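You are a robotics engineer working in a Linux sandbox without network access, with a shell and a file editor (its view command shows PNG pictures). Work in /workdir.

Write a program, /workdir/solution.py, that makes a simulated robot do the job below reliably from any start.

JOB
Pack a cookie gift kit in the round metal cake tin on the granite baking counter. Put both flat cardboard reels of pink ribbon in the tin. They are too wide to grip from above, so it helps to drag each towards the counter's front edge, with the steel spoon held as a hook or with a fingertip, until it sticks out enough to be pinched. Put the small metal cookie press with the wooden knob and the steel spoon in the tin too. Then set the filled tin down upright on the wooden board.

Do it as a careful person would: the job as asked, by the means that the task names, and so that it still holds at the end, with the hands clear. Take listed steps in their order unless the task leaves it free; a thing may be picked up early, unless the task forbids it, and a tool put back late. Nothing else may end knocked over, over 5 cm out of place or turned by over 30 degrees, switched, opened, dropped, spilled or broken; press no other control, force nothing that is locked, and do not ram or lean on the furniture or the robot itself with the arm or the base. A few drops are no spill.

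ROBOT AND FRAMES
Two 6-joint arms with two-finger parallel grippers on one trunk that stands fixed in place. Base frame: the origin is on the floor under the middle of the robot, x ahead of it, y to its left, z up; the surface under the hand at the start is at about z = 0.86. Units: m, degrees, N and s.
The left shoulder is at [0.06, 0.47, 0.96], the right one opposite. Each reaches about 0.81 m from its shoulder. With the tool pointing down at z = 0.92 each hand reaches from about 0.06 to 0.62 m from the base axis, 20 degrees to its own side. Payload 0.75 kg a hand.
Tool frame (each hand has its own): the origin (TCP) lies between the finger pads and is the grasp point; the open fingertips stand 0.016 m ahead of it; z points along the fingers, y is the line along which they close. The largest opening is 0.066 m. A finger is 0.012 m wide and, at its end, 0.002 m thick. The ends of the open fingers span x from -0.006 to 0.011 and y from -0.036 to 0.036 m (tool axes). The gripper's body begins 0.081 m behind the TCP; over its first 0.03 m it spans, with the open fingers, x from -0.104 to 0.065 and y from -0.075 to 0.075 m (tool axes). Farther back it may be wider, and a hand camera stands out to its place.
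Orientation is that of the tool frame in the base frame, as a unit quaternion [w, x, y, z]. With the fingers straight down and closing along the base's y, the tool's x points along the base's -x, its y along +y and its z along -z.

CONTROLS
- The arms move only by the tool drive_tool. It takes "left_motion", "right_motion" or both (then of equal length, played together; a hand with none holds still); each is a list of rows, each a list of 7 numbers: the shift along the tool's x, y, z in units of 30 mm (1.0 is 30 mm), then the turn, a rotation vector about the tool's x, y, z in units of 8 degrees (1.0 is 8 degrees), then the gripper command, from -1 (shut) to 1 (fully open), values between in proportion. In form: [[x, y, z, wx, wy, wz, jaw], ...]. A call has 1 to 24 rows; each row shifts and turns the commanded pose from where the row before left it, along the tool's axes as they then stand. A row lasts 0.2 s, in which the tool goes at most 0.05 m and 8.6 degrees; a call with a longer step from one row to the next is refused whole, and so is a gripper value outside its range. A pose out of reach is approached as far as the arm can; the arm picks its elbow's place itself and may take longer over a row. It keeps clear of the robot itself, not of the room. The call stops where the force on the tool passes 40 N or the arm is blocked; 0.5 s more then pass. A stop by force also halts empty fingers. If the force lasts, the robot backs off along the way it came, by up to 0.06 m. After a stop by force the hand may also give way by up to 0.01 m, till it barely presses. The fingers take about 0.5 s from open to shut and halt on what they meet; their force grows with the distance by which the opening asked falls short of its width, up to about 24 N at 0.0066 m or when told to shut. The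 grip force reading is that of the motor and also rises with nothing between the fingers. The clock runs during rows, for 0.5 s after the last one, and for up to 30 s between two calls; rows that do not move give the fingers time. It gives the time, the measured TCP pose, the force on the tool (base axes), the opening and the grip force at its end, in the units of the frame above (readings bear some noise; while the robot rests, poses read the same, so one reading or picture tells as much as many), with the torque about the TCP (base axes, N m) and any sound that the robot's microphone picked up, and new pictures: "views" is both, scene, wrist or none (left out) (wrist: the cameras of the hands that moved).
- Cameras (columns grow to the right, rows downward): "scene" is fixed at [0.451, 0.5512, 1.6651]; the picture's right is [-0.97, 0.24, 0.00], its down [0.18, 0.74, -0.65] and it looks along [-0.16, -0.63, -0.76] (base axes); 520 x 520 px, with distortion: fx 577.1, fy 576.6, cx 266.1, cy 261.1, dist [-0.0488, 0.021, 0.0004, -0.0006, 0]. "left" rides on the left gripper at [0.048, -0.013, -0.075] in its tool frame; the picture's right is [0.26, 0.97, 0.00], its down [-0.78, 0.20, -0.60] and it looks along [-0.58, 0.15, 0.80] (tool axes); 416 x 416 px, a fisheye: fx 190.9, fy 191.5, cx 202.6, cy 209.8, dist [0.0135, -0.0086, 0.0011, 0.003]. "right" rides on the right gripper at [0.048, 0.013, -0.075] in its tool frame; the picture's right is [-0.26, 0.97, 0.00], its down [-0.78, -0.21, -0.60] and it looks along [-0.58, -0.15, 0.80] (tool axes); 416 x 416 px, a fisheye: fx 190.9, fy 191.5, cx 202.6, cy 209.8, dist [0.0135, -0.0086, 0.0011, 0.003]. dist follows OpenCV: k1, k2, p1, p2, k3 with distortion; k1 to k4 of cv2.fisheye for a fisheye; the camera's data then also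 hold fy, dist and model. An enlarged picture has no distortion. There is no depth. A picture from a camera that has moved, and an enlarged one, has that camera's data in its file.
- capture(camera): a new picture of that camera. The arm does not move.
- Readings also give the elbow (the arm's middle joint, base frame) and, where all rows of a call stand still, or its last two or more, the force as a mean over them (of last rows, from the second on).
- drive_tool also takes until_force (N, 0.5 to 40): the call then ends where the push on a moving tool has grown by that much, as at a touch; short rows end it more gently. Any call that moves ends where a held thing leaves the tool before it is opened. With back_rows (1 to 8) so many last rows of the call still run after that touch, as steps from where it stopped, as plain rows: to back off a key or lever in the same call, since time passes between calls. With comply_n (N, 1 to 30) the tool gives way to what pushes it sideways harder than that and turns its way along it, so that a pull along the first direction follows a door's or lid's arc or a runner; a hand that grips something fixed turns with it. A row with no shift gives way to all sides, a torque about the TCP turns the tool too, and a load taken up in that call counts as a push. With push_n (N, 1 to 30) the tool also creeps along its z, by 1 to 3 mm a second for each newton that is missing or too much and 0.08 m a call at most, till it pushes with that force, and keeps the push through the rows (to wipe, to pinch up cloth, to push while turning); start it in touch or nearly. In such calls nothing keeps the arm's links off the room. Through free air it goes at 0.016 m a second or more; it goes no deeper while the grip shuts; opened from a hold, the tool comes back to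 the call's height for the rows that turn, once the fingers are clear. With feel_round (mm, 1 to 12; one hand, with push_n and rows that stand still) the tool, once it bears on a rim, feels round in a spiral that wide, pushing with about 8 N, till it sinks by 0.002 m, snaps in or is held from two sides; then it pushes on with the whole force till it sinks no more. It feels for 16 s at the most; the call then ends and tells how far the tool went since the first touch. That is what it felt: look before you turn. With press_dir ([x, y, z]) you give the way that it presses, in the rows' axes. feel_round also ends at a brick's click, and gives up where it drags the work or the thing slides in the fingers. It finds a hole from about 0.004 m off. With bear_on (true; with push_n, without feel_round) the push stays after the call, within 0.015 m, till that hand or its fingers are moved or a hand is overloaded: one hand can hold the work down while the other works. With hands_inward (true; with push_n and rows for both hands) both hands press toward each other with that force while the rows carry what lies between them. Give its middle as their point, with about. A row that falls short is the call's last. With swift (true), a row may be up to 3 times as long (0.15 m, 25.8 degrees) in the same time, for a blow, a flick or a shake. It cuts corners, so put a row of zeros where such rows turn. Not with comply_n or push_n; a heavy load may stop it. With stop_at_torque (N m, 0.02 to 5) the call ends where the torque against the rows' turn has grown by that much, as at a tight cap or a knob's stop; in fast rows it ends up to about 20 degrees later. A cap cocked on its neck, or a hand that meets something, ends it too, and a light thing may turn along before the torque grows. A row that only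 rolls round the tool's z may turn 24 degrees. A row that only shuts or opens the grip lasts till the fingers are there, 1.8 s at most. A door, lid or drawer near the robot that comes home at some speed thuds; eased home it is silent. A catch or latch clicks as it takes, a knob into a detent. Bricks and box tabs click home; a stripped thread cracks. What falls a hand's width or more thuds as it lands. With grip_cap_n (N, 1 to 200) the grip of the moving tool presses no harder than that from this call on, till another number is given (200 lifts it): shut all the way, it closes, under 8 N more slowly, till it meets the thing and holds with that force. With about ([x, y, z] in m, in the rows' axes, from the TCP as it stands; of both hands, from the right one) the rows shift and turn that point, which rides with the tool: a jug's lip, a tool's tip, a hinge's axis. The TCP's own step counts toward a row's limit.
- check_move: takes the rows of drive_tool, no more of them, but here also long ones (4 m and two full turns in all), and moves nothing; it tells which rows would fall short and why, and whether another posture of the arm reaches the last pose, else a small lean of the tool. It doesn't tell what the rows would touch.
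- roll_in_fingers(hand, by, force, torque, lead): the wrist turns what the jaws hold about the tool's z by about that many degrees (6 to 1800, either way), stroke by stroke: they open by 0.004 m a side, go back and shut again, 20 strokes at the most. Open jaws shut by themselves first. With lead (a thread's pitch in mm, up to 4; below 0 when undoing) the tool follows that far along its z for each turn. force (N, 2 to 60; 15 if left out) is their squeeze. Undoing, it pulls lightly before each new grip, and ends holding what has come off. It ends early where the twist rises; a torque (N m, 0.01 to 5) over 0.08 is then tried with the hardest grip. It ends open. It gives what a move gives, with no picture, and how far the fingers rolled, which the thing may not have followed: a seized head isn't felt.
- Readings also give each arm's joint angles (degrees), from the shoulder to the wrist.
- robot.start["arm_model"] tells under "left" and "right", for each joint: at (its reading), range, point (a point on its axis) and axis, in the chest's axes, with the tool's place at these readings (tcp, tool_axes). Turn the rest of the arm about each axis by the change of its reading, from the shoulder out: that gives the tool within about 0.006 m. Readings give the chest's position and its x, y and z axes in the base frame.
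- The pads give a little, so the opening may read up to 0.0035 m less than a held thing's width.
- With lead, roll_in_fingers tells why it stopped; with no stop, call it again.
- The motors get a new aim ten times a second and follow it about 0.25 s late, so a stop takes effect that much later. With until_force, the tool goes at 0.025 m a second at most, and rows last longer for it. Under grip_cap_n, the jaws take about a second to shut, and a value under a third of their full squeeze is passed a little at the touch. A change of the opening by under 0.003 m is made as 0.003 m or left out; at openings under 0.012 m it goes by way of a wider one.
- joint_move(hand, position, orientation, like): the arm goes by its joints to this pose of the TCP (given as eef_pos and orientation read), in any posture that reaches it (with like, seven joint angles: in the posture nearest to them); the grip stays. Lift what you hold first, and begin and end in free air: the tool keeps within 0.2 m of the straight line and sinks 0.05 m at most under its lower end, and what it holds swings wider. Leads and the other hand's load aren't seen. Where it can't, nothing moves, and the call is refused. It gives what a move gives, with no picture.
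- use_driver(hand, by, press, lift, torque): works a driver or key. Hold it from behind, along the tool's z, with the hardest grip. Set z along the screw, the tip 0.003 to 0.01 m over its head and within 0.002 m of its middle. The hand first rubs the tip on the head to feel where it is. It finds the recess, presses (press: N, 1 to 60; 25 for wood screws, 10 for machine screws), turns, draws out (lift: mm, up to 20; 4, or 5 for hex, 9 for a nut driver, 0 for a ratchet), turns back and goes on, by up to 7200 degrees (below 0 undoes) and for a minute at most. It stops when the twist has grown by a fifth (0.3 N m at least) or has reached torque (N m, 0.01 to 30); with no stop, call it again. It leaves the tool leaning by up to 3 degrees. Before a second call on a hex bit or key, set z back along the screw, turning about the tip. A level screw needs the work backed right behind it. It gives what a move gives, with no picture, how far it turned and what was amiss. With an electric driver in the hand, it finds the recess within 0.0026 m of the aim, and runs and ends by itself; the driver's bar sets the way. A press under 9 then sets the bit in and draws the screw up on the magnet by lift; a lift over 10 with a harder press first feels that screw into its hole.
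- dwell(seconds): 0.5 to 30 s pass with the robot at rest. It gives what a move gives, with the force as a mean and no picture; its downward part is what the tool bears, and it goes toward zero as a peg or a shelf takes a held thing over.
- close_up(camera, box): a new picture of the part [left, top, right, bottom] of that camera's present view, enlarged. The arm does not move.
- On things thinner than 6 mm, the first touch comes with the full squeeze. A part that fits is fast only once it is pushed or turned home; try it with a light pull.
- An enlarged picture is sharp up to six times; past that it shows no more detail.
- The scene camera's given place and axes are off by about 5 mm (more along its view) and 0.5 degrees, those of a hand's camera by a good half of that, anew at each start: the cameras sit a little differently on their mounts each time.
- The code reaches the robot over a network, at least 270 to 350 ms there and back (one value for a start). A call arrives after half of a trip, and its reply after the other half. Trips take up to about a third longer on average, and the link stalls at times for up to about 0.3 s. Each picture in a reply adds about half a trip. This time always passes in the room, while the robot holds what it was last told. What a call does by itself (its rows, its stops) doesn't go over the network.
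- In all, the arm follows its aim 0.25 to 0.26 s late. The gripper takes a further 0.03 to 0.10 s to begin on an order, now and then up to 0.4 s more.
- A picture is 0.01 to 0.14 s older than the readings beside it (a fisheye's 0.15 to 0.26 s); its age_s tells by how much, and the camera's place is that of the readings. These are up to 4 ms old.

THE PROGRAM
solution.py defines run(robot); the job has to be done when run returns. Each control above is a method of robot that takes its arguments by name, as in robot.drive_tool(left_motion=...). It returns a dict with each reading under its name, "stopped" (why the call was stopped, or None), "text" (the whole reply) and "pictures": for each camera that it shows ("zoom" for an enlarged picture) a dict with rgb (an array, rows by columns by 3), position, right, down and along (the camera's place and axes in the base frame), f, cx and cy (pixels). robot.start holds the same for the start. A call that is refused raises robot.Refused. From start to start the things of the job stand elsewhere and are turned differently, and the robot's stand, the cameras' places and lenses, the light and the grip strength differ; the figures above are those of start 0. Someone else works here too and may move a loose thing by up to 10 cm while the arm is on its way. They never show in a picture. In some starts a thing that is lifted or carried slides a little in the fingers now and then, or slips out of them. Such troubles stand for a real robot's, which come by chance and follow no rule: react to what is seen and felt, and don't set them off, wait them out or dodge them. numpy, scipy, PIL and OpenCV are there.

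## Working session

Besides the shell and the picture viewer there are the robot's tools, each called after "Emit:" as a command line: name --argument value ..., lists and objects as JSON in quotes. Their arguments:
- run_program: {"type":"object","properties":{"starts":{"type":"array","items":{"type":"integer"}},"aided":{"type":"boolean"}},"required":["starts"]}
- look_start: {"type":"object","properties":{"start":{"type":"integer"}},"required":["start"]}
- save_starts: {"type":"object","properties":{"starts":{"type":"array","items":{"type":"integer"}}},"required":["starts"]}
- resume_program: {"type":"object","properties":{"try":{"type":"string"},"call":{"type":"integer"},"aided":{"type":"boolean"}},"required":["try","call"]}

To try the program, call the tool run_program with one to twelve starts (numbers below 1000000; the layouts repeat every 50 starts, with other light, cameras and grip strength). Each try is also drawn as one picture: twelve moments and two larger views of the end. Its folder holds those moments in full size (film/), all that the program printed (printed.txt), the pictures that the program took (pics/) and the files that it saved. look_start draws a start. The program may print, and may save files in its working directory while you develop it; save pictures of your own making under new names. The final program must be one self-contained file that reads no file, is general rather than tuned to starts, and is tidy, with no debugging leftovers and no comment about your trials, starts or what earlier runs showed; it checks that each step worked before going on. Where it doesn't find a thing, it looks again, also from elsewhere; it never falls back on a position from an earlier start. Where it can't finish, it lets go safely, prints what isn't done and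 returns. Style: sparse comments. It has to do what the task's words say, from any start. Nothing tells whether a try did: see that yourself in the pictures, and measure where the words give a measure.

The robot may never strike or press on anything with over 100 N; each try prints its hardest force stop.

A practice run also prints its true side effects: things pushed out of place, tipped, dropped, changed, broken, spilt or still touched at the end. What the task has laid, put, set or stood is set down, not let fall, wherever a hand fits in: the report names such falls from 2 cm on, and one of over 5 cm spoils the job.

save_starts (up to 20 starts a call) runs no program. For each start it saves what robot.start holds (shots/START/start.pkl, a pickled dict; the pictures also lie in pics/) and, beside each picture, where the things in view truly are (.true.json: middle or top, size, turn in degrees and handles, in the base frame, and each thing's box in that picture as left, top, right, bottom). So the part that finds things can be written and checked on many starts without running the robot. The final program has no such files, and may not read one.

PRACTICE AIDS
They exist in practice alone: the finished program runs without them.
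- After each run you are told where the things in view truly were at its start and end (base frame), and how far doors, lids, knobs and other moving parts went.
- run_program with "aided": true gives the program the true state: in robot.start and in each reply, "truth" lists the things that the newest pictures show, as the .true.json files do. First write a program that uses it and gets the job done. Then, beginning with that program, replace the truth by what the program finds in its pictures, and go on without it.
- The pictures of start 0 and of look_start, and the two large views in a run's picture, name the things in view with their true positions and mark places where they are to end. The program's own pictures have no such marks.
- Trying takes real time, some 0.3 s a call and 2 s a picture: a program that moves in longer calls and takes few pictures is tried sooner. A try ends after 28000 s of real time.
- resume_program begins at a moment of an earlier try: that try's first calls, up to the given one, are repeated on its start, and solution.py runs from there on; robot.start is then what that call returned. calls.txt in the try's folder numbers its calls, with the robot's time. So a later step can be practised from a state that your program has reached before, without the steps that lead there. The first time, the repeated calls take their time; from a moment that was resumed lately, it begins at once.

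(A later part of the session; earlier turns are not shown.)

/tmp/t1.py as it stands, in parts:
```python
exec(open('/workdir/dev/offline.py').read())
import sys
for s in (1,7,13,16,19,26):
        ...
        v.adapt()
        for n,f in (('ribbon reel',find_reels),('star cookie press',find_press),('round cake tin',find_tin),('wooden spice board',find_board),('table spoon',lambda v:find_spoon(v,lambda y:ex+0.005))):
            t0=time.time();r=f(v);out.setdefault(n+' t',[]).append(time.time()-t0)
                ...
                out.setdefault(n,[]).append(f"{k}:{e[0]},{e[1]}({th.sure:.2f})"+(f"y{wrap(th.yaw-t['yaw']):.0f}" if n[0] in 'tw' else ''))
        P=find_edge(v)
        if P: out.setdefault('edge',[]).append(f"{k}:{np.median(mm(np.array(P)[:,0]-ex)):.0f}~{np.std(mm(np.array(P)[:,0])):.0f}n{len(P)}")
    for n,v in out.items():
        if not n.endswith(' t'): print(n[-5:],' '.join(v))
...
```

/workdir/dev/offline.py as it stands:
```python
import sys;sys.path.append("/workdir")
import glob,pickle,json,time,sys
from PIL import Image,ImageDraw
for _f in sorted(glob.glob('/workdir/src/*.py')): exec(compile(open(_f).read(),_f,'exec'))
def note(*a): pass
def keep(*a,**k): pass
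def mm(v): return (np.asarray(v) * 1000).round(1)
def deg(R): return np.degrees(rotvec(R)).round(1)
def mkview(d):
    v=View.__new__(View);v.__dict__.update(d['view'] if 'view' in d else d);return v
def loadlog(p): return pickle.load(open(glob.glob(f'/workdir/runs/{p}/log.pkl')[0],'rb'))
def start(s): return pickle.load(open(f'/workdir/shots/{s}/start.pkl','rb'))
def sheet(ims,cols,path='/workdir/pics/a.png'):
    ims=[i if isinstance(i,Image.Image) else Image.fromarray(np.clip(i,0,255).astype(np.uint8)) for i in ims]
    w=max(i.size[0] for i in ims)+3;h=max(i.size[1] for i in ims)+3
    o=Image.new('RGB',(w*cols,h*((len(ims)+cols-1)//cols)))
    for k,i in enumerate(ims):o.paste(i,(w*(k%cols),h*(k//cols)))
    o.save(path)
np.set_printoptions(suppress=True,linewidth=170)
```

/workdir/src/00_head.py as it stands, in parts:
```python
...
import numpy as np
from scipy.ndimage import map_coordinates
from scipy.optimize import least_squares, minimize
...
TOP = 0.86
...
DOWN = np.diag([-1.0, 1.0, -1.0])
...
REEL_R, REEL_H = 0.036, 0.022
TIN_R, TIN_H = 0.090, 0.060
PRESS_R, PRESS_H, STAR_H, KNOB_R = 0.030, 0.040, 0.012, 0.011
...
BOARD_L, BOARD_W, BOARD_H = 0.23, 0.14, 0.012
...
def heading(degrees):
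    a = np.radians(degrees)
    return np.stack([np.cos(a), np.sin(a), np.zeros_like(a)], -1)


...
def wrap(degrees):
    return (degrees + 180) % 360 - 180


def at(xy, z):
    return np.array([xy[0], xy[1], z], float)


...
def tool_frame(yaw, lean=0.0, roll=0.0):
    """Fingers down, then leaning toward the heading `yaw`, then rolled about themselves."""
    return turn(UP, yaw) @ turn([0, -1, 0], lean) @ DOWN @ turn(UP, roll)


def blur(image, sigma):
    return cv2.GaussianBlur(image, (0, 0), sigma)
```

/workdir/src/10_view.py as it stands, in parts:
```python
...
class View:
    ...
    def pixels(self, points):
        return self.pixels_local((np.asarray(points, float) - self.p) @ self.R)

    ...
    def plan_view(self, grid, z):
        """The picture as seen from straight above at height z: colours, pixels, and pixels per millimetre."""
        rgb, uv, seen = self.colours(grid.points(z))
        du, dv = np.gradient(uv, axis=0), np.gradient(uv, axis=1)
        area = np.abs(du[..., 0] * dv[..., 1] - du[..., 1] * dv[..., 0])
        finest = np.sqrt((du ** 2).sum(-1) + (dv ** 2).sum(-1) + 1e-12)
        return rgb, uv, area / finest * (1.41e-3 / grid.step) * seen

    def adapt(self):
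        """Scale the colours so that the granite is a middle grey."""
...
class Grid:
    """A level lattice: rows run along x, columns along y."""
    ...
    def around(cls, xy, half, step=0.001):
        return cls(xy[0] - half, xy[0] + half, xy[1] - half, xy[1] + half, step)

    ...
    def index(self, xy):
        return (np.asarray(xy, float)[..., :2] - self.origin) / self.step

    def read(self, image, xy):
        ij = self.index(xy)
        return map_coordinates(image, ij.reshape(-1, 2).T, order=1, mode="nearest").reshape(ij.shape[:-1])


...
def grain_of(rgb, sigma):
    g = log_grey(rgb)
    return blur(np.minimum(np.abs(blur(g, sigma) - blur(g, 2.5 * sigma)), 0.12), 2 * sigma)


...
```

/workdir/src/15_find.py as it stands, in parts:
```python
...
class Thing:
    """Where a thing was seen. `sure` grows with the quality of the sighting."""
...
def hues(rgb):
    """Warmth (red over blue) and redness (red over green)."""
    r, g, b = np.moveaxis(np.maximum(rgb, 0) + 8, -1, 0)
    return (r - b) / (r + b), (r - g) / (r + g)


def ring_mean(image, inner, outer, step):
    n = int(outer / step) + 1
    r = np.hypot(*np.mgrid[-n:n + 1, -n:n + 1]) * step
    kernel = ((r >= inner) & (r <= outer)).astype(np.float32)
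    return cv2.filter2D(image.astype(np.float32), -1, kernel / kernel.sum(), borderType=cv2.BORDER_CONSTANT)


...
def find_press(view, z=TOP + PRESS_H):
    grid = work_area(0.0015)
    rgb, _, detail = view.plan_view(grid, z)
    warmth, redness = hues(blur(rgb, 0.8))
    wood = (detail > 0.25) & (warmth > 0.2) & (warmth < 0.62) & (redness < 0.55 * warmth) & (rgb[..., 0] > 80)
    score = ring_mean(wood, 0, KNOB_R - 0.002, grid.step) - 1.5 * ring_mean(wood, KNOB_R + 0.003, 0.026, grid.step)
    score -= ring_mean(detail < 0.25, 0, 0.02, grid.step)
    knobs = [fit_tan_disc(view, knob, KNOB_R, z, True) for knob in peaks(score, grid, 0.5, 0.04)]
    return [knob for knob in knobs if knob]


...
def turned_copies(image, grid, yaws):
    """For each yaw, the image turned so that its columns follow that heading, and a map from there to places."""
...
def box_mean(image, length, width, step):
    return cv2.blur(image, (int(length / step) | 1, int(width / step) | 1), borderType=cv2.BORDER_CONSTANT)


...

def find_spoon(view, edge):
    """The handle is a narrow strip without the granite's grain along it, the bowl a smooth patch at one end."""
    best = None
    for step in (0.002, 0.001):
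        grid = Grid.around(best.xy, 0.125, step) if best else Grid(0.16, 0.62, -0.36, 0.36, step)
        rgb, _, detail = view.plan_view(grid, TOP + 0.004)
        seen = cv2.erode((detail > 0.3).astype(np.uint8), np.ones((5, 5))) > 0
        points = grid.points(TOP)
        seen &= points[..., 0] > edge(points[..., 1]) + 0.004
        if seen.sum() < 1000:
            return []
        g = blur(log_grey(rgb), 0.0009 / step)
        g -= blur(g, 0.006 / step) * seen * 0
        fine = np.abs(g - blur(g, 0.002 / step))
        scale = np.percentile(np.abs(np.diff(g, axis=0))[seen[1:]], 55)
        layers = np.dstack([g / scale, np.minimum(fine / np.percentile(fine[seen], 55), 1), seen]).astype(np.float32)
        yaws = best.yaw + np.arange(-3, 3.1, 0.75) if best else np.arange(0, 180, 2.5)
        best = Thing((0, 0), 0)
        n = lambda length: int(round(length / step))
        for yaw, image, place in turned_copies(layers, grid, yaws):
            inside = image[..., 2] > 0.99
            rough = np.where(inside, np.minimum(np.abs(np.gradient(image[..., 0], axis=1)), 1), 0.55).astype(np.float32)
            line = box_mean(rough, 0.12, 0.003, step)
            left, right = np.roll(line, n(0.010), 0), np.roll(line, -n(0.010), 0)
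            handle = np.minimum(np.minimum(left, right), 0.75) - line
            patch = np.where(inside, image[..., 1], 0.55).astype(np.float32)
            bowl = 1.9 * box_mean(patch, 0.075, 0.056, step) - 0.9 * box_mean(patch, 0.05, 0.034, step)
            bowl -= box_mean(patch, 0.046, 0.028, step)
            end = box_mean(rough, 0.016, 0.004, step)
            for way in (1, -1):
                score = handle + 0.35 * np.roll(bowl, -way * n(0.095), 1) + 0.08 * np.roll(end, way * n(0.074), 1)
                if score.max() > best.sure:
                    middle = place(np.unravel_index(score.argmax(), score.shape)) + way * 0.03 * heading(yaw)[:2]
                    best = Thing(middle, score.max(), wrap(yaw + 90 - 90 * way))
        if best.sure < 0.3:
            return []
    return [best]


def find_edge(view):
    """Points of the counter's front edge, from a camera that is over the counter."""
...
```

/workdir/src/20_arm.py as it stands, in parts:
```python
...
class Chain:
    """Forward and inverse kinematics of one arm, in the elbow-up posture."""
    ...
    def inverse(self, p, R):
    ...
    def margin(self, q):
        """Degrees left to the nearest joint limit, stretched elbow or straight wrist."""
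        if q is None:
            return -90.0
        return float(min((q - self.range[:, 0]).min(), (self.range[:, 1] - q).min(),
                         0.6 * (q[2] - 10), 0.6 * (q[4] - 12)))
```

View /workdir/pics/a.png

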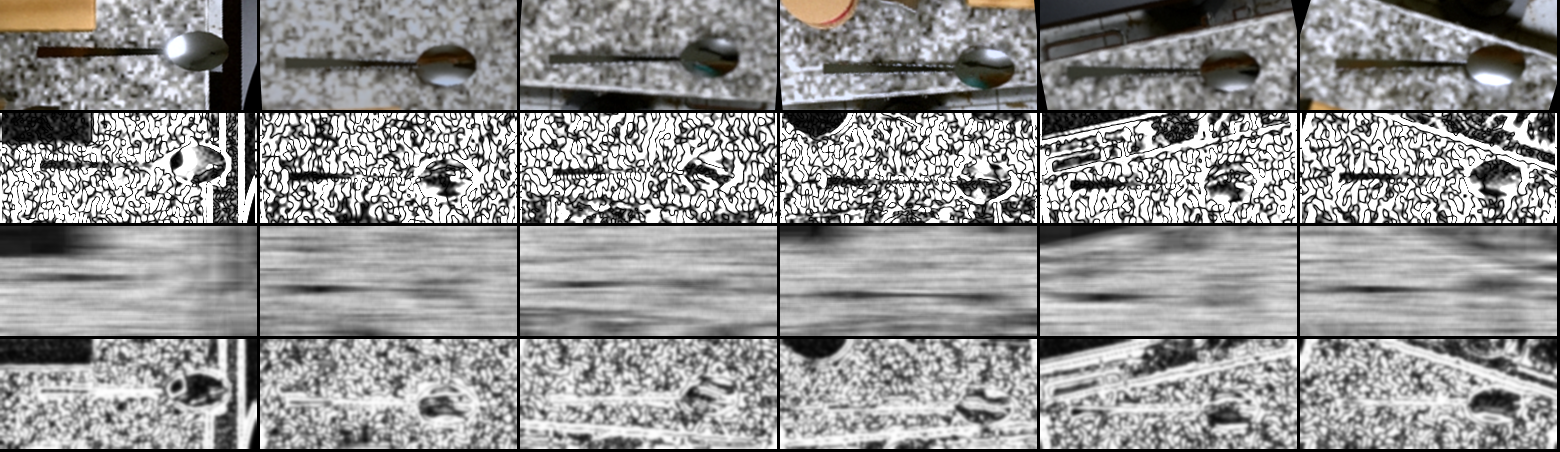

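```bash
cd /workdir && python3 - <<'E'
p='/workdir/src/15_find.py'
s=open(p).read()
a=s.index('def find_spoon'); 
s=s[:a]+'''def find_spoon(view, edge):
    """The handle is a smooth strip, darker or lighter than the granite; the bowl a smooth patch at its narrow end."""
    best = None
    for step in (0.002, 0.001):
        grid = Grid.around(best.xy, 0.125, step) if best else Grid(0.16, 0.62, -0.36, 0.36, step)
        rgb, _, detail = view.plan_view(grid, TOP + 0.004)
        points = grid.points(TOP)
        seen = (detail > 0.3) & (points[..., 0] > edge(points[..., 1]) + 0.002)
        if seen.sum() < 1000:
            return []
        grey = blur(np.sqrt(np.maximum(rgb.mean(-1), 1)), 0.0008 / step)
        grey = np.where(seen, grey, np.median(grey[seen]))
        fine = np.abs(grey - blur(grey, 0.002 / step))
        fine = np.minimum(fine / np.percentile(fine[seen], 60), 1)
        scale = np.percentile(np.abs(np.gradient(grey, axis=0))[seen], 60)
        yaws = best.yaw + np.arange(-3, 3.1, 0.75) if best else np.arange(0, 180, 2.5)
        best = Thing((0, 0), 0)

        def moved(image, length, axis=1):
            return np.roll(image, -int(round(length / step)), axis)

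        for yaw, image, place in turned_copies(np.dstack([grey, fine, seen]).astype(np.float32), grid, yaws):
            g, inside = image[..., 0], (image[..., 2] > 0.99).astype(np.float32)
            beside = box_mean(g, 0.02, 0.005, step)
            left, right = moved(beside, 0.011, 0), moved(beside, -0.011, 0)
            strip = np.maximum(*(box_mean(np.tanh(d / 1.2) * inside, 0.12, 0.003, step)
                                 for d in (np.minimum(left, right) - g, g - np.maximum(left, right))))
            smooth = (0.72 - np.minimum(np.abs(np.gradient(g, axis=1)) / scale, 1)) * inside
            grip = box_mean(smooth, 0.06, 0.003, step)
            grip = grip - np.maximum(np.maximum(moved(grip, 0.011, 0), moved(grip, -0.011, 0)), 0)
            patch = smooth + (0.72 - image[..., 1]) * inside
            bowl = np.minimum(box_mean(patch, 0.046, 0.026, step), 0.4) - box_mean(patch, 0.08, 0.07, step)
            for way in (1, -1):
                score = strip + moved(grip, -way * 0.033) + 1.5 * moved(bowl, way * 0.095)
                if score.max() > best.sure:
                    middle = place(np.unravel_index(score.argmax(), score.shape)) + way * 0.03 * heading(yaw)[:2]
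                    best = Thing(middle, score.max(), wrap(yaw + 90 - 90 * way))
        if best.sure < 0.3:
            return []
    return [best]


def find_edge(view):
    """Points of the counter's front edge: where the granite's grain ends, from a camera over the counter."""
    grid = Grid(0.14, 0.42, view.p[1] - 0.18, view.p[1] + 0.18)
    rgb, _, detail = view.plan_view(grid, TOP)
    g = blur(np.sqrt(np.maximum(rgb.mean(-1), 1)), 0.8)
    seen = detail > 0.3
    if seen.sum() < 5000:
        return []
    rough = np.abs(g - cv2.blur(g, (13, 1)))
    rough = np.minimum(rough / np.percentile(rough[seen], 70), 1)
    points = []
    for j in range(0, grid.shape[1] - 59, 30):
        profile, valid = rough[:, j:j + 60].mean(1), seen[:, j:j + 60].all(1)
        stone = np.minimum(profile, 0.6)
        steps = [(stone[i:i + 5].mean() - stone[i - 5:i].mean() + stone[i:i + 25].min() - stone[i - 12:i].mean(), i)
                 for i in range(20, grid.shape[0] - 30) if valid[i - 12:i + 25].all()]
        if steps and max(steps)[0] > 0.25:
            place = grid.place([max(steps)[1], j + 30])
            if place[0] < view.p[0] - 0.005:
                points.append(place)
    return points
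'''
s=s.replace('''    score -= ring_mean(detail < 0.25, 0, 0.02, grid.step)
''','''    score -= ring_mean(detail < 0.25, 0, 0.02, grid.step) + 2 * ring_mean(wood, 0.027, 0.04, grid.step) ** 0.5 * 0
''')
open(p,'w').write(s)
E
sed -i "s/for n,v in out.items():$/for n,v in out.items():\n        if len(sys.argv)>1 and n[-5:].strip() not in sys.argv[1:]: continue/" /tmp/t1.py; python3 /tmp/t1.py spoon edge
```

```text
== start 1
spoon 0:222,-374(0.78)y154 1:-6,2(1.27)y2 2:296,-22(1.55)y-90 3:297,-469(1.44)y103 4:53,2(1.51)y178 5:-4,6(1.78)y-2 6:-3,6(1.68)y-1 7:-2,4(1.68)y-1 8:306,-41(0.89)y-89
edge 0:4~33n8 1:75~37n5 4:1~9n6 5:44~42n2 6:-23~12n8 7:-15~9n5
== start 7
spoon 0:-61,-454(1.49)y176 1:-62,-394(1.45)y177 2:252,-6(1.13)y87 3:260,-4(0.88)y88 4:8,-31(1.30)y0 5:9,7(1.66)y2 6:9,7(1.85)y2 7:7,8(2.10)y1 8:-62,-334(1.07)y-3
edge 0:13~30n5 1:-2~38n7 4:-19~0n8 5:13~30n10 6:-18~14n11 7:-15~12n7
== start 13
spoon 0:265,-458(0.75)y-109 1:331,-361(0.80)y177 2:339,-102(1.55)y-1 3:323,-130(1.14)y169 4:-1,-6(1.12)y-2 5:-3,-3(1.79)y0 6:-3,-3(1.74)y-0 7:-3,-3(1.87)y0 8:160,-56(0.87)y92
edge 0:-5~28n6 1:55~26n4 4:-27~1n6 5:14~15n4 6:-38~28n9 7:-34~12n7
== start 16
spoon 0:326,-276(0.79)y-7 1:49,-430(0.84)y80 2:336,82(1.06)y-9 3:324,13(1.22)y167 4:97,-47(0.91)y26 5:-11,20(1.53)y-2 6:-8,-34(1.35)y-178 7:-13,9(1.64)y-1 8:-12,17(1.59)y-2
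edge 0:-5~1n7 1:-4~0n2 5:2~17n4 6:-18~29n8 7:-42~12n8 8:-9~0n1
== start 19
spoon 0:-16,-346(1.40)y166 1:-19,-352(1.41)y168 2:254,-51(1.00)y77 3:248,-64(0.88)y-100 4:-16,-332(1.18)y166 5:15,-1(1.81)y-1 6:14,8(1.92)y-0 7:13,8(1.99)y-1 8:-18,-314(1.20)y168
edge 0:14~1n5 1:14~35n6 4:12~15n4 5:17~37n8 6:-13~12n9 7:-21~1n9
== start 26
spoon 0:-34,-371(1.40)y-164 1:-32,-324(1.34)y18 2:194,5(0.83)y-71 3:124,-127(0.89)y161 4:-32,-270(1.42)y-165 5:7,-4(1.76)y1 6:7,-4(1.80)y0 7:6,-4(1.93)y1 8:165,14(0.95)y-76
edge 0:14~1n6 1:8~32n8 2:101~0n1 4:13~0n1 5:10~28n8 6:-67~8n8 7:2~30n8
{'ribbon reel t': np.float64(0.04), 'star cookie press t': np.float64(0.06), 'round cake tin t': np.float64(0.05), 'wooden spice board t': np.float64(0.01), 'table spoon t': np.float64(0.36)}/workdir/src/15_find.py:97: RuntimeWarning: invalid value encountered in sqrt
  score -= ring_mean(detail < 0.25, 0, 0.02, grid.step) + 2 * ring_mean(wood, 0.027, 0.04, grid.step) ** 0.5 * 0
```

```bash
cd /workdir && cat > /tmp/v5.py <<'E'
exec(open('/workdir/dev/offline.py').read())
ims=[]
for s in (1,7,13,16,19,26):
    L=loadlog(f'006_start{s}')
    tr={t['name']:t for t in L[0]['truth']}
    ex=0.27 if tr['wooden spice board']['centre'][0]>0.475 else 0.22
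    looks=[d for d in L if d['tag']=='look']
    for k in (4,6,7):
        v=mkview(looks[k]); v.adapt()
        g=Grid(ex-0.06,ex+0.05,v.p[1]-0.13,v.p[1]+0.13,0.0005)
        rgb,_,det=v.plan_view(g,TOP); ims.append((rgb*(det>0)[...,None])[::-1,::-1])
sheet(ims,3)
E
python3 /tmp/v5.py
```

```text
(no output)
```

View /workdir/pics/a.png

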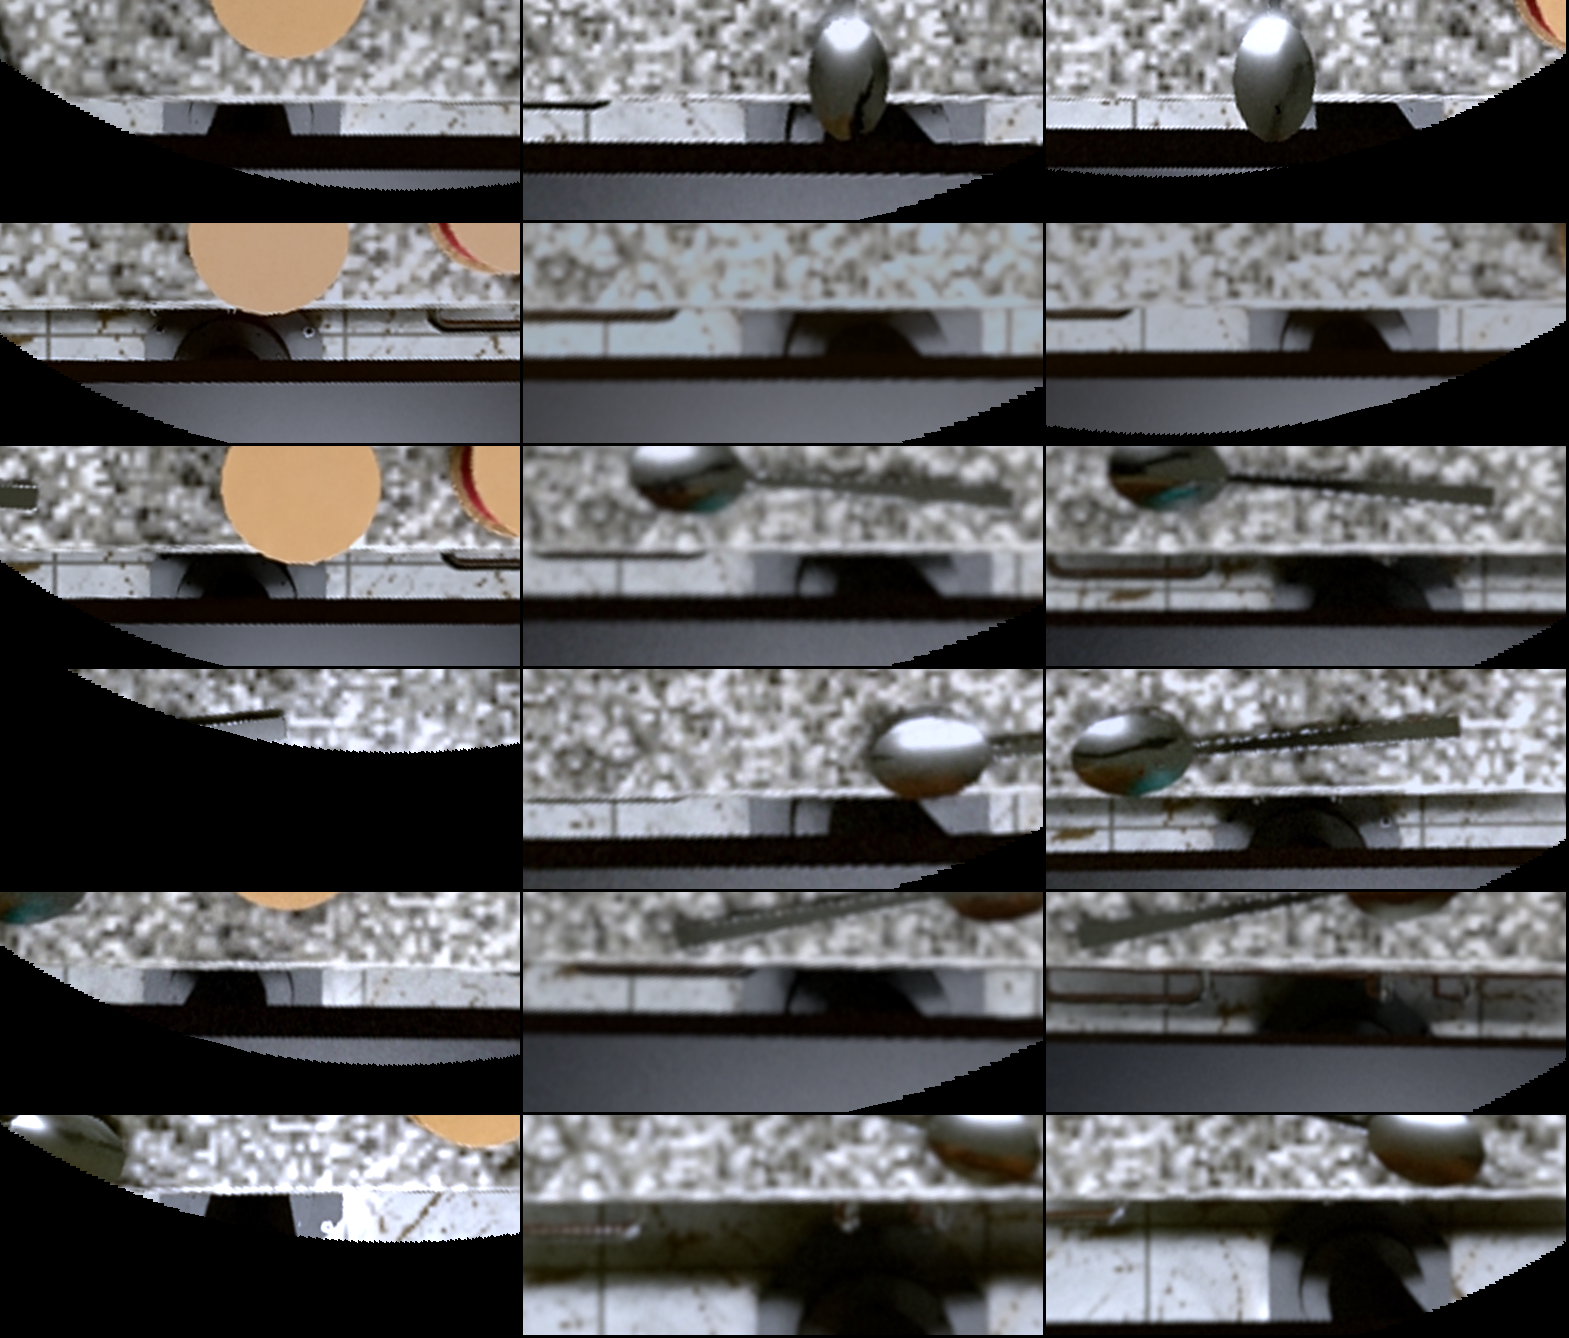

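```bash
cd /workdir && python3 - <<'E'
p='/workdir/src/15_find.py'
s=open(p).read()
a=s.index('def find_edge'); 
s=s[:a]+'''def find_edge(views):
    """The counter's front edge as x over y: a straight, bright line where the granite's grain ends."""
    grid = Grid(0.14, 0.44, -0.42, 0.32)
    pooled, weight = np.zeros(grid.shape + (2,), np.float32), np.zeros(grid.shape, np.float32)
    for view in views:
        rgb, _, detail = view.plan_view(grid, TOP)
        g = blur(np.sqrt(np.maximum(rgb.mean(-1), 1)), 0.8)
        seen = (detail > 0.35) & (grid.points(TOP)[..., 0] < view.p[0] + 0.1)
        if seen[160:].sum() < 3000:
            continue
        rough = np.abs(g - cv2.blur(g, (13, 1)))
        rough = np.minimum(rough / np.percentile(rough[160:][seen[160:]], 65), 1)
        w = cv2.erode((detail * seen).astype(np.float32), np.ones((5, 13)))
        pooled += np.dstack([rough, np.tanh(np.gradient(g, axis=0) / 0.6)]) * w[..., None]
        weight += w
    best = (0.3, None)
    for slope in np.arange(-0.05, 0.051, 0.004):
        shear = np.float32([[1, 0, 0], [-slope, 1, -slope * grid.origin[1] / grid.step]])
        total, count = (cv2.warpAffine(a, shear, grid.shape[::-1]).sum(1) for a in (pooled, weight))
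        rough, fall = (total / (count[:, None] + 10)).T
        for i in range(16, 200):
            if count[i - 12:i + 25].min() > 40:
                score = 2 * (min(rough[i + 4:i + 25].mean(), 0.6) - rough[i - 14:i - 2].mean()) + 0.5 * fall[i]
                if score > best[0]:
                    best = (score, np.poly1d([slope, grid.origin[0] + i * grid.step]))
    return best[1]
'''
s=s.replace(''' + 2 * ring_mean(wood, 0.027, 0.04, grid.step) ** 0.5 * 0''','')
s=s.replace('''            grip = box_mean(smooth, 0.06, 0.003, step)
            grip = grip - np.maximum(np.maximum(moved(grip, 0.011, 0), moved(grip, -0.011, 0)), 0)
''','''            flank = box_mean(smooth + 0.1 * (1 - inside), 0.12, 0.005, step)
            strip -= 2 * np.maximum(np.maximum(moved(flank, 0.012, 0), moved(flank, -0.012, 0)) - 0.05, 0)
            grip, beyond = box_mean(smooth, 0.06, 0.003, step), box_mean(smooth, 0.02, 0.004, step)
''')
s=s.replace('''                score = strip + moved(grip, -way * 0.033) + 1.5 * moved(bowl, way * 0.095)
''','''                score = strip + moved(grip, -way * 0.033) - 0.5 * np.maximum(moved(beyond, -way * 0.077), 0)
                score += 1.5 * moved(bowl, way * 0.095)
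''')
s=s.replace('''    knobs = [fit_tan_disc''','''    score -= np.maximum(ring_mean(wood, 0.022, 0.04, grid.step) - 0.12, 0)
    knobs = [fit_tan_disc''')
open(p,'w').write(s)
p='/tmp/t1.py'
s=open(p).read()
s=s.replace('''        P=find_edge(v)
        if P: out.setdefault('edge',[]).append(f"{k}:{np.median(mm(np.array(P)[:,0]-ex)):.0f}~{np.std(mm(np.array(P)[:,0])):.0f}n{len(P)}")
''','')
s=s.replace('''    out={}
''','''    out={}
    for v in looks: v.adapt()
    for ks in ((0,1,2),(5,6),(4,),(7,),(0,1,2,5,6)):
        E=find_edge([looks[k] for k in ks]); out.setdefault('edge',[]).append('-' if E is None else f'{mm(E(-0.2)-ex)},{mm(E(0.1)-ex)}')
''').replace("lambda y:ex+0.005","E")
open(p,'w').write(s)
E
python3 /tmp/t1.py spoon edge press
```

```text
== start 1
edge -11.6,-12.2 -21.4,-20.8 -17.4,-16.8 -22.6,-17.2 -13.4,-18.8
press 0:-113,-497(0.12) 0:-19,-494(0.07) 0:-66,-494(0.07) 1:-2,0(0.11) 1:-2,-472(0.04) 1:-112,-477(0.05) 1:-57,-476(0.04) 2:-2,0(0.10) 2:7,-477(0.06) 3:-3,-1(0.19) 3:3,-461(0.04) 4:-120,-448(0.03) 5:-2,0(0.15) 7:-3,1(0.14) 8:-3,1(0.31) 8:-138,-84(0.06)
spoon 0:-86,-496(1.65)y-89 1:-85,-332(1.43)y-87 2:296,-20(1.54)y-90 3:295,-470(1.26)y102 4:-86,-270(1.50)y-91 5:-4,6(1.97)y-1 6:-3,6(1.97)y-1 7:-4,4(1.89)y-1 8:104,-138(0.97)y-92
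== start 7
edge -1.0,-4.0 10.0,7.0 -19.6,-20.2 -12.6,-13.2 -1.0,-4.0
press 0:63,-484(0.08) 1:4,10(0.14) 1:41,-465(0.03) 2:72,-468(0.05) 2:34,-467(0.04) 3:62,-462(0.05) 5:6,10(0.16) 5:144,87(0.08) 6:4,11(0.11) 8:4,10(0.25)
spoon 0:-63,-459(1.60)y-1 1:-64,-328(1.40)y-1 2:306,-72(1.23)y-12 3:100,-408(0.64)y-152 4:8,-32(1.23)y-1 5:-64,162(1.55)y177 6:9,7(1.82)y1 7:7,12(2.10)y0 8:132,-160(0.93)y141
== start 13
edge -11.8,-13.6 -28.4,-27.8 -27.6,-28.2 -36.2,-34.4 -9.8,-5.6
press 0:-60,-501(0.10) 1:-7,-7(0.16) 1:-59,-478(0.04) 1:51,-474(0.04) 2:59,-477(0.04) 3:52,-473(0.05) 4:-73,-453(0.03) 5:-7,-6(0.15) 6:-9,-5(0.11) 6:214,325(0.03) 8:-8,-6(0.26)
spoon 0:-37,-506(1.71)y-175 1:-36,-391(1.09)y4 2:339,-103(1.42)y-1 3:323,-131(1.03)y169 4:-36,-477(1.26)y-174 5:-3,-3(1.78)y1 6:-2,-3(1.77)y-0 7:-3,-3(1.90)y0 8:196,-95(0.65)y-54
== start 16
edge -18.0,-21.0 -50.0,-53.0 - -40.0,-43.0 -53.6,-54.2
press 0:3,-478(0.11) 0:79,-471(0.06) 1:-9,6(0.19) 1:111,-449(0.05) 1:4,-456(0.05) 2:120,-452(0.05) 2:79,-453(0.04) 4:-10,5(0.38) 4:92,-431(0.03) 5:-10,7(0.28) 6:-10,8(0.16) 7:-12,7(0.27) 8:-12,8(0.34)
spoon 0:-55,-323(1.55)y173 1:-34,-226(1.36)y176 2:332,6(1.17)y174 3:328,-278(0.75)y-4 4:105,-54(0.81)y24 5:-14,10(1.69)y2 6:-16,20(1.56)y2 7:-15,12(1.70)y2 8:-11,16(1.58)y-3
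== start 19
edge 0.6,1.2 -15.2,-13.4 10.0,13.0 -26.0,-23.0 -19.6,-14.2
press 0:8,3(0.09) 1:9,5(0.17) 2:9,5(0.20) 4:7,5(0.19) 5:9,5(0.16) 6:8,7(0.09) 8:7,6(0.25)
spoon 0:-17,-344(1.50)y166 1:-21,-364(1.17)y169 2:176,-422(0.87)y-116 3:121,-477(0.86)y-0 4:-35,-163(1.24)y162 5:15,1(1.82)y0 6:15,6(1.92)y-0 7:14,5(1.98)y-1 8:-32,-322(1.33)y162
== start 26
edge 10.4,9.8 8.4,7.8 12.2,10.4 7.4,6.8 10.2,8.4
press 0:-83,-483(0.11) 0:-37,-480(0.06) 1:-83,-462(0.05) 1:-34,-463(0.04) 2:9,-8(0.11) 2:-75,-466(0.07) 2:34,-461(0.06) 2:-23,-466(0.05) 3:7,-7(0.17) 3:37,-450(0.05) 3:-15,-453(0.04) 5:8,-5(0.12) 7:85,189(0.04) 8:7,-5(0.24)
spoon 0:-32,-350(1.08)y-163 1:-32,-204(1.02)y-163 2:112,-391(0.94)y-120 3:124,-127(0.90)y161 4:-31,-192(0.99)y-164 5:7,-5(1.69)y0 6:6,-7(1.84)y-0 7:6,-8(1.91)y-0 8:187,-28(0.73)y-5
{'ribbon reel t': np.float64(0.04), 'star cookie press t': np.float64(0.06), 'round cake tin t': np.float64(0.05), 'wooden spice board t': np.float64(0.01), 'table spoon t': np.float64(0.39)}
```

```bash
cd /workdir && cat > /tmp/v6.py <<'E'
src=open('/workdir/dev/offline.py').read()
exec(src)
import inspect
code=open('/workdir/src/15_find.py').read(); code=code[code.index('def find_edge'):].replace("    best = (0.3, None)","    return pooled,weight\n    best = (0.3, None)")
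exec(code)
from PIL import ImageDraw
ims=[]
for s in (1,7,13,16,19,26):
    L=loadlog(f'006_start{s}')
    looks=[mkview(d) for d in L if d['tag']=='look']
    for v in looks: v.adapt()
    for ks in ((0,1,2,5,6),(4,),(7,)):
        P,W=find_edge([looks[k] for k in ks])
        r,f=(P.sum(1)/(W.sum(1)[:,None]+10)).T
        im=Image.new('RGB',(440,150),'white');d=ImageDraw.Draw(im)
        for y in (0,0.5): d.line([0,100-100*y,440,100-100*y],fill='grey')
        for x in (80,130): d.line([2*x,0,2*x,150],fill='grey')
        d.line([(2*i,100-100*r[i]) for i in range(220)],fill='red');d.line([(2*i,100-100*f[i]) for i in range(220)],fill='blue');ims.append(im)
sheet(ims,3)
E
python3 /tmp/v6.py
```

```text
(no output)
```

View /workdir/pics/a.png

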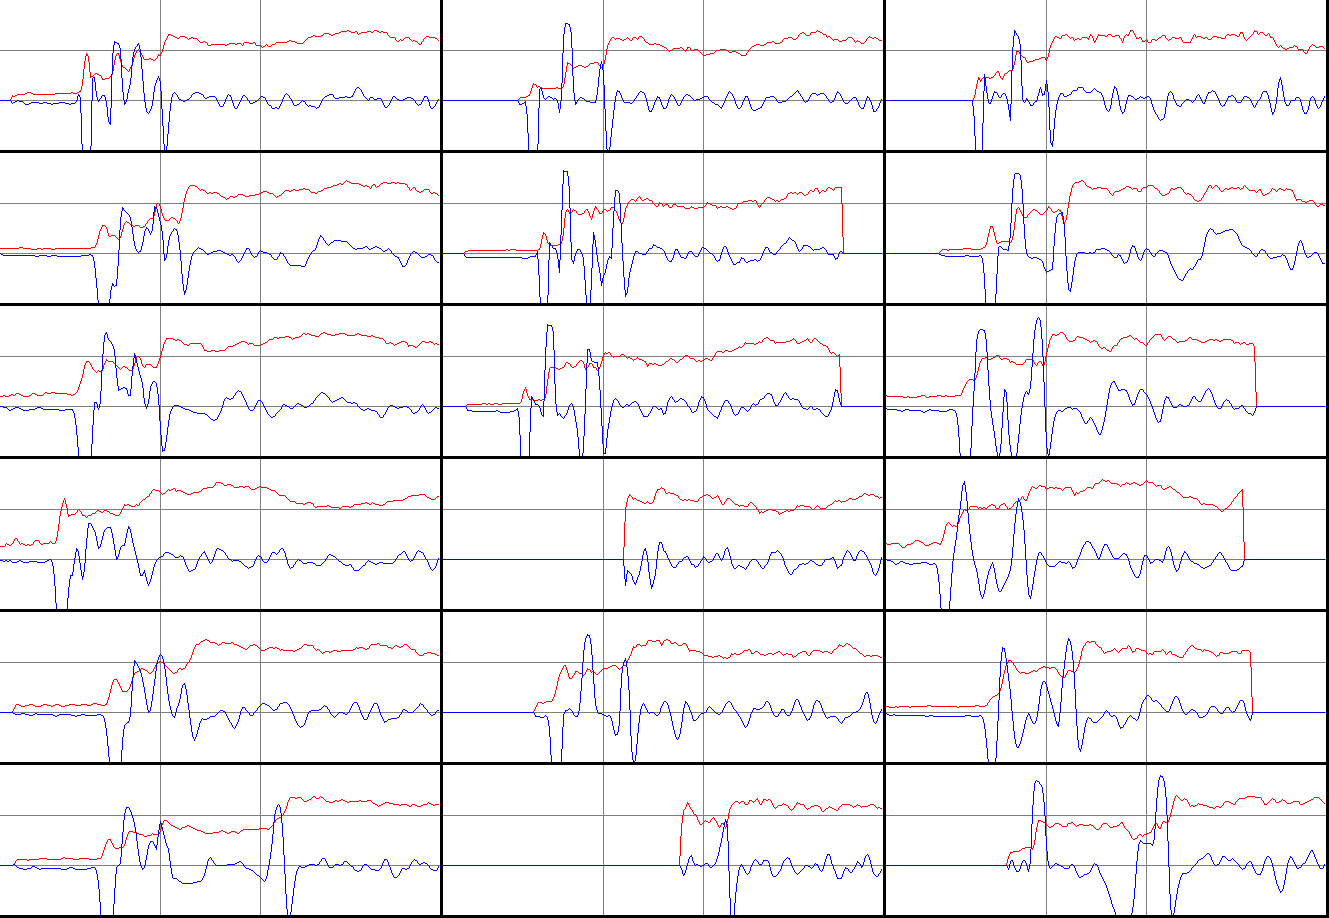

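```bash
cd /workdir && python3 - <<'E'
p='/workdir/src/15_find.py'
s=open(p).read()
s=s.replace('''                score = 2 * (min(rough[i + 4:i + 25].mean(), 0.6) - rough[i - 14:i - 2].mean()) + 0.5 * fall[i]
''','''                score = 3 * (min(rough[i + 6:i + 25].mean(), 0.6) - max(rough[i - 12:i].mean(), 0.38))
                score += fall[i] - fall[i + 4] - 1.5 * np.abs(fall[i + 9:i + 70]).max()
''').replace("grid.origin[0] + i * grid.step]))\n    return best[1]","grid.origin[0] + i * grid.step]))\n    note('edge', best)  #DEV\n    return best[1]")
open(p,'w').write(s)
E
sed -i "s/^import sys$/import sys\nnote=lambda *a:print(round(a[1][0],2),end=' ')/" /tmp/t1.py; python3 /tmp/t1.py spoon edge
```

```text
== start 1
1.18 0.88 1.37 0.91 1.14 edge -2.2,-0.4 -0.6,-1.2 -1.4,-0.8 -4.8,-0.6 -1.4,-0.8
spoon 0:126,-394(0.89)y-106 1:-2,2(1.28)y2 2:296,-20(1.54)y-90 3:295,-470(1.26)y102 4:53,2(1.51)y178 5:-4,6(1.83)y-2 6:-3,6(1.80)y-1 7:-3,6(1.78)y-2 8:104,-138(0.97)y-92
== start 7
0.84 1.04 1.16 0.98 1.09 edge -1.2,-5.4 11.0,8.0 7.4,6.8 9.2,7.4 8.4,7.8
spoon 0:146,-527(0.62)y82 1:26,-527(0.96)y-98 2:306,-72(1.23)y-12 3:100,-408(0.64)y-152 4:9,-30(1.24)y-0 5:8,7(1.71)y2 6:9,7(1.84)y2 7:7,12(2.10)y0 8:132,-160(0.93)y141
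== start 13
0.69 0.83 1.03 1.41 1.01 edge -2.2,-0.4 -1.6,-2.2 -3.4,-2.8 -2.6,-3.2 -3.4,-2.8
spoon 0:-34,-500(1.19)y-176 1:10,-276(1.02)y-177 2:339,-103(1.42)y-1 3:323,-131(1.03)y169 4:0,-6(1.09)y-3 5:-3,-3(1.80)y1 6:-2,-3(1.77)y-0 7:-3,-3(1.90)y0 8:196,-95(0.65)y-54
== start 16
1.17 0.59 0.3 1.04 0.83 edge -9.4,-8.8 -53.6,-54.2 - -11.0,-14.0 -10.0,-13.0
spoon 0:-31,-288(1.15)y-4 1:49,-430(1.02)y80 2:332,6(1.17)y174 3:328,-278(0.75)y-4 4:105,-54(0.81)y24 5:-14,18(1.76)y2 6:-15,17(1.65)y2 7:-15,12(1.90)y2 8:-11,16(1.57)y-3
== start 19
1.08 1.17 1.28 1.54 1.14 edge 10.2,14.4 10.0,13.0 10.0,13.0 8.2,12.4 10.0,13.0
spoon 0:-16,-392(1.01)y-11 1:119,-80(1.01)y17 2:176,-422(0.87)y-116 3:121,-477(0.86)y-0 4:-16,-270(0.93)y-12 5:15,1(1.83)y0 6:15,6(1.95)y-0 7:14,5(2.03)y-1 8:394,8(0.79)y-14
== start 26
1.68 1.48 1.32 1.7 1.65 edge 10.4,9.8 12.0,9.0 10.4,9.8 12.0,9.0 10.2,8.4
spoon 0:-32,-350(1.08)y-163 1:-32,-204(1.02)y-163 2:112,-391(0.94)y-120 3:124,-127(0.90)y161 4:-31,-192(0.99)y-164 5:7,-5(1.69)y0 6:6,-7(1.84)y-0 7:6,-8(1.91)y-0 8:187,-28(0.73)y-5
{'ribbon reel t': np.float64(0.05), 'star cookie press t': np.float64(0.07), 'round cake tin t': np.float64(0.05), 'wooden spice board t': np.float64(0.01), 'table spoon t': np.float64(0.43)}
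```

```bash
cd /workdir && cat > /tmp/t2.py <<'E'
exec(open('/workdir/dev/offline.py').read())
st=start(0)
for name in ('right','left'):
    ch=Chain(st['arm_model'][name],np.array(st['chest position']),st['chest axes'])
    print(name,ch.range.T,ch.q0)
    for roll in (-90,90):
        print('roll',roll,'cols yaw -45..45')
        for y in np.arange(-0.4,0.21,0.05)*(1 if name=='right' else -1):
            print(f'{y:5.2f}',' | '.join(' '.join(f'{ch.margin(ch.inverse(np.array([x,y,0.87]),tool_frame(yaw,68,roll))):4.0f}' for yaw in (-45,-30,-15,0,15,30,45)) for x in (0.2,0.25)))
        if name=='left' and roll==-90: pass
    if name=='right': print(ch.inverse(np.array([0.2,-0.15,0.87]),tool_frame(0,68,-90)), ch.inverse(np.array([0.45,-0.15,0.92]),tool_frame(0,30,-90)))
    break
t=time.time()
for i in range(300): ch.inverse(np.array([0.45,-0.15,0.92]),DOWN)
print((time.time()-t)/300, tool_frame(0,68,-90).round(2))
E
python3 /tmp/t2.py
```

```text
right [[-175. -104.    2. -175. -105. -175.]
 [ 175.   70.  178.  175.  126.  175.]] [ 59.79  10.75  67.14  -0.04 102.69  59.7 ]
roll -90 cols yaw -45..45
-0.40   26   18   11    3 -180 -177   -1 |   27   19    9    0 -176 -178    3
-0.35   36   28   20   11    3 -178 -174 |   37   28   19   10    1 -179   -2
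-0.30   39   38   30   21   11    2 -179 |   42   39   29   19   10    3    0
-0.25   35   41   40   30   21   12    4 |   37   42   37   29   20   12    7
-0.20   30   38   41   37   31   21   13 |   33   41   39   34   30   21   16
-0.15   24   34   41   38   33   30   23 |   27   35   40   35   31   28   25
-0.10   19   29   35   38   33   29   26 |   22   29   35   36   30   26   24
-0.05   12   21   28   34   33   28   24 |   13   21   28   35   30   25   22
-0.00   -3   11   20   28   33   27   22 |   -6   11   20   28   31   24   19
 0.05  -90  -90    9   20   28   26   20 |  -90  -90   10   20   28   24   18
 0.10  -90  -90  -90    9   19   26   18 |  -90  -90  -90    9   20   23   16
 0.15  -90  -90  -90  -90    8   19   17 |  -90  -90  -90  -90    9   19   15
 0.20  -90  -90  -90  -90  -90    7   16 |  -90  -90  -90  -90  -90    7   14
roll 90 cols yaw -45..45
-0.40   26   18   11    3 -180 -177   -1 |   27   19    9    0 -176 -178    3
-0.35   36   28   20   11    3 -178 -175 |   37   28   19   10    1 -179   -2
-0.30   39   38   30   21   11    2 -179 |   42   39   29   19   10    3    0
-0.25   35   41   40   30   21   11    4 |   37   42   37   29   20   12    6
-0.20   30   38   41   37   31   21   13 |   33   41   39   34   30   21   16
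-0.15   25   34   41   38   33   30   23 |   27   35   40   35   31   28   25
-0.10   19   29   35   38   33   29   26 |   22   29   35   36   30   26   24
-0.05   12   21   28   34   33   28   24 |   13   21   28   35   30   25   22
-0.00   -3   11   20   28   33   27   22 |   -6   11   20   28   31   24   19
 0.05  -90  -90    9   20   28   26   20 |  -90  -90   10   20   28   24   17
 0.10  -90  -90  -90    9   19   26   18 |  -90  -90  -90    9   20   23   16
 0.15  -90  -90  -90  -90    8   19   17 |  -90  -90  -90  -90    9   18   15
 0.20  -90  -90  -90  -90  -90    4   14 |  -90  -90  -90  -90  -90    3   13
[ 98.06030732  24.56476464 126.67945232 -72.1658479   74.61252878  60.33407407] [ 47.80545518  20.35034999  94.76491598 -30.02949976  47.85693732 -25.12021484]
0.00018388112386067708 [[-0.   -0.37  0.93]
 [-1.    0.    0.  ]
 [-0.   -0.93 -0.37]]
```

```bash
cd /workdir && cat > src/17_room.py <<'E'


# ---------------------------------------------------------------- obstacles

def prism(xy, top, radius=0.0, half=(0.0, 0.0), yaw=0.0, hollow=False):
    """An upright body that stands on the floor: a rounded box, or with `hollow` its thin wall."""
    return [xy[0], xy[1], np.radians(yaw), half[0], half[1], radius, top, hollow]


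class Obstacles:
    def __init__(self, prisms, clutter=None):
        self.x, self.y, yaw, self.long, self.wide, self.radius, self.top, hollow = np.array(prisms, float).T
        self.cos, self.sin, self.hollow = np.cos(yaw), np.sin(yaw), hollow > 0
        self.clutter = clutter

    def gaps(self, points):
        dx, dy, rise = points[:, :1] - self.x, points[:, 1:2] - self.y, points[:, 2:] - self.top
        u = np.abs(dx * self.cos + dy * self.sin) - self.long
        v = np.abs(dy * self.cos - dx * self.sin) - self.wide
        flat = np.hypot(np.maximum(u, 0), np.maximum(v, 0)) + np.minimum(np.maximum(u, v), 0) - self.radius
        flat = np.where(self.hollow, np.abs(flat) - 0.002, flat)
        gaps = (np.hypot(np.maximum(flat, 0), np.maximum(rise, 0)) + np.minimum(np.maximum(flat, rise), 0)).min(1)
        return np.minimum(gaps, self.clutter.gaps(points)) if self.clutter else gaps


class Clutter:
    """All else on the counter. Space counts as free above any line of sight that ends on bare granite."""

    def __init__(self, views, edge, known):
        self.grid = Grid(0.1, 0.8, -0.6, 0.5, 0.01)
        levels = np.arange(46) * self.grid.step
        free = np.zeros(self.grid.shape + levels.shape, bool)
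        for view in views:
            rgb = view.rgb * view.balance
            grain = grain_of(rgb, 0.7) * cv2.erode(view.usable, np.ones((5, 5)))
            bare = (grain > 0.5 * np.percentile(grain[grain > 0], 80)) & (np.abs(hues(blur(rgb, 2))[0]) < 0.12)
            bare = cv2.dilate(cv2.erode(bare.astype(np.uint8), np.ones((15, 15))), np.ones((11, 11)))
            for k, level in enumerate(levels[:15]):
                uv = view.pixels(self.grid.points(TOP + level)).astype(np.float32)
                free[..., k] |= cv2.remap(bare, uv[..., 0], uv[..., 1], cv2.INTER_NEAREST) > 0
        floor = self.grid.points(TOP)
        free[..., 0] |= free[..., 1] | (floor[..., 0] < edge(floor[..., 1]) + 0.06)
        free[..., 0] |= known.gaps(floor.reshape(-1, 3)).reshape(self.grid.shape) < 0.015
        free = np.logical_or.accumulate(free, axis=2)
        self.height = (~free).sum(2) * self.grid.step  #DEV
        self.distance = (distance_transform_edt(free) - 0.5) * self.grid.step

    def gaps(self, points):
        return map_coordinates(self.distance, ((points - at(self.grid.origin, TOP)) / self.grid.step).T,
                               order=1, mode="nearest")
E
sed -i 's/^from scipy.ndimage import map_coordinates/from scipy.ndimage import distance_transform_edt, map_coordinates/' src/00_head.py
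cat > /tmp/t3.py <<'E'
exec(open('/workdir/dev/offline.py').read())
ims=[]
for s in (1,7,13,16,19,26):
    L=loadlog(f'006_start{s}')
    tr=L[0]['truth']
    looks=[mkview(d) for d in L if d['tag']=='look']
    for v in looks: v.adapt()
    V=[looks[k] for k in (0,1,2,5,6)]
    E=find_edge(V)
    best=lambda f:max((t for v in looks for t in f(v)),key=lambda t:t.sure)
    tin,board,press=best(find_tin),best(find_board),best(find_press)
    P=[prism(tin.xy,0.92,TIN_R),prism(board.xy,0.872,0,(BOARD_L/2,BOARD_W/2),board.yaw),prism(press.xy,0.9,PRESS_R)]+[prism(t['centre'],0.882,REEL_R) for t in tr if t['name']=='ribbon reel']
    t0=time.time();C=Clutter(V,E,Obstacles(P));print(time.time()-t0)
    im=cv2.applyColorMap(np.clip(C.height/0.16*255,0,255).astype(np.uint8),cv2.COLORMAP_JET)[...,::-1]
    im=cv2.resize(im,None,fx=5,fy=5,interpolation=cv2.INTER_NEAREST).copy()
    for t in tr:
        if 'size' in t:
            i,j=(C.grid.index(t['centre'])*5+2).astype(int); cv2.circle(im,(int(j),int(i)),int(min(t['size'][:2])/2/0.002),(255,255,255),1)
    ims.append(im[::-1,::-1])
sheet(ims,3)
E
python3 /tmp/t3.py
```

```text
0.07876157760620117
0.0756843090057373
0.07599115371704102
0.07253289222717285
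0.07485508918762207
0.07572579383850098
```

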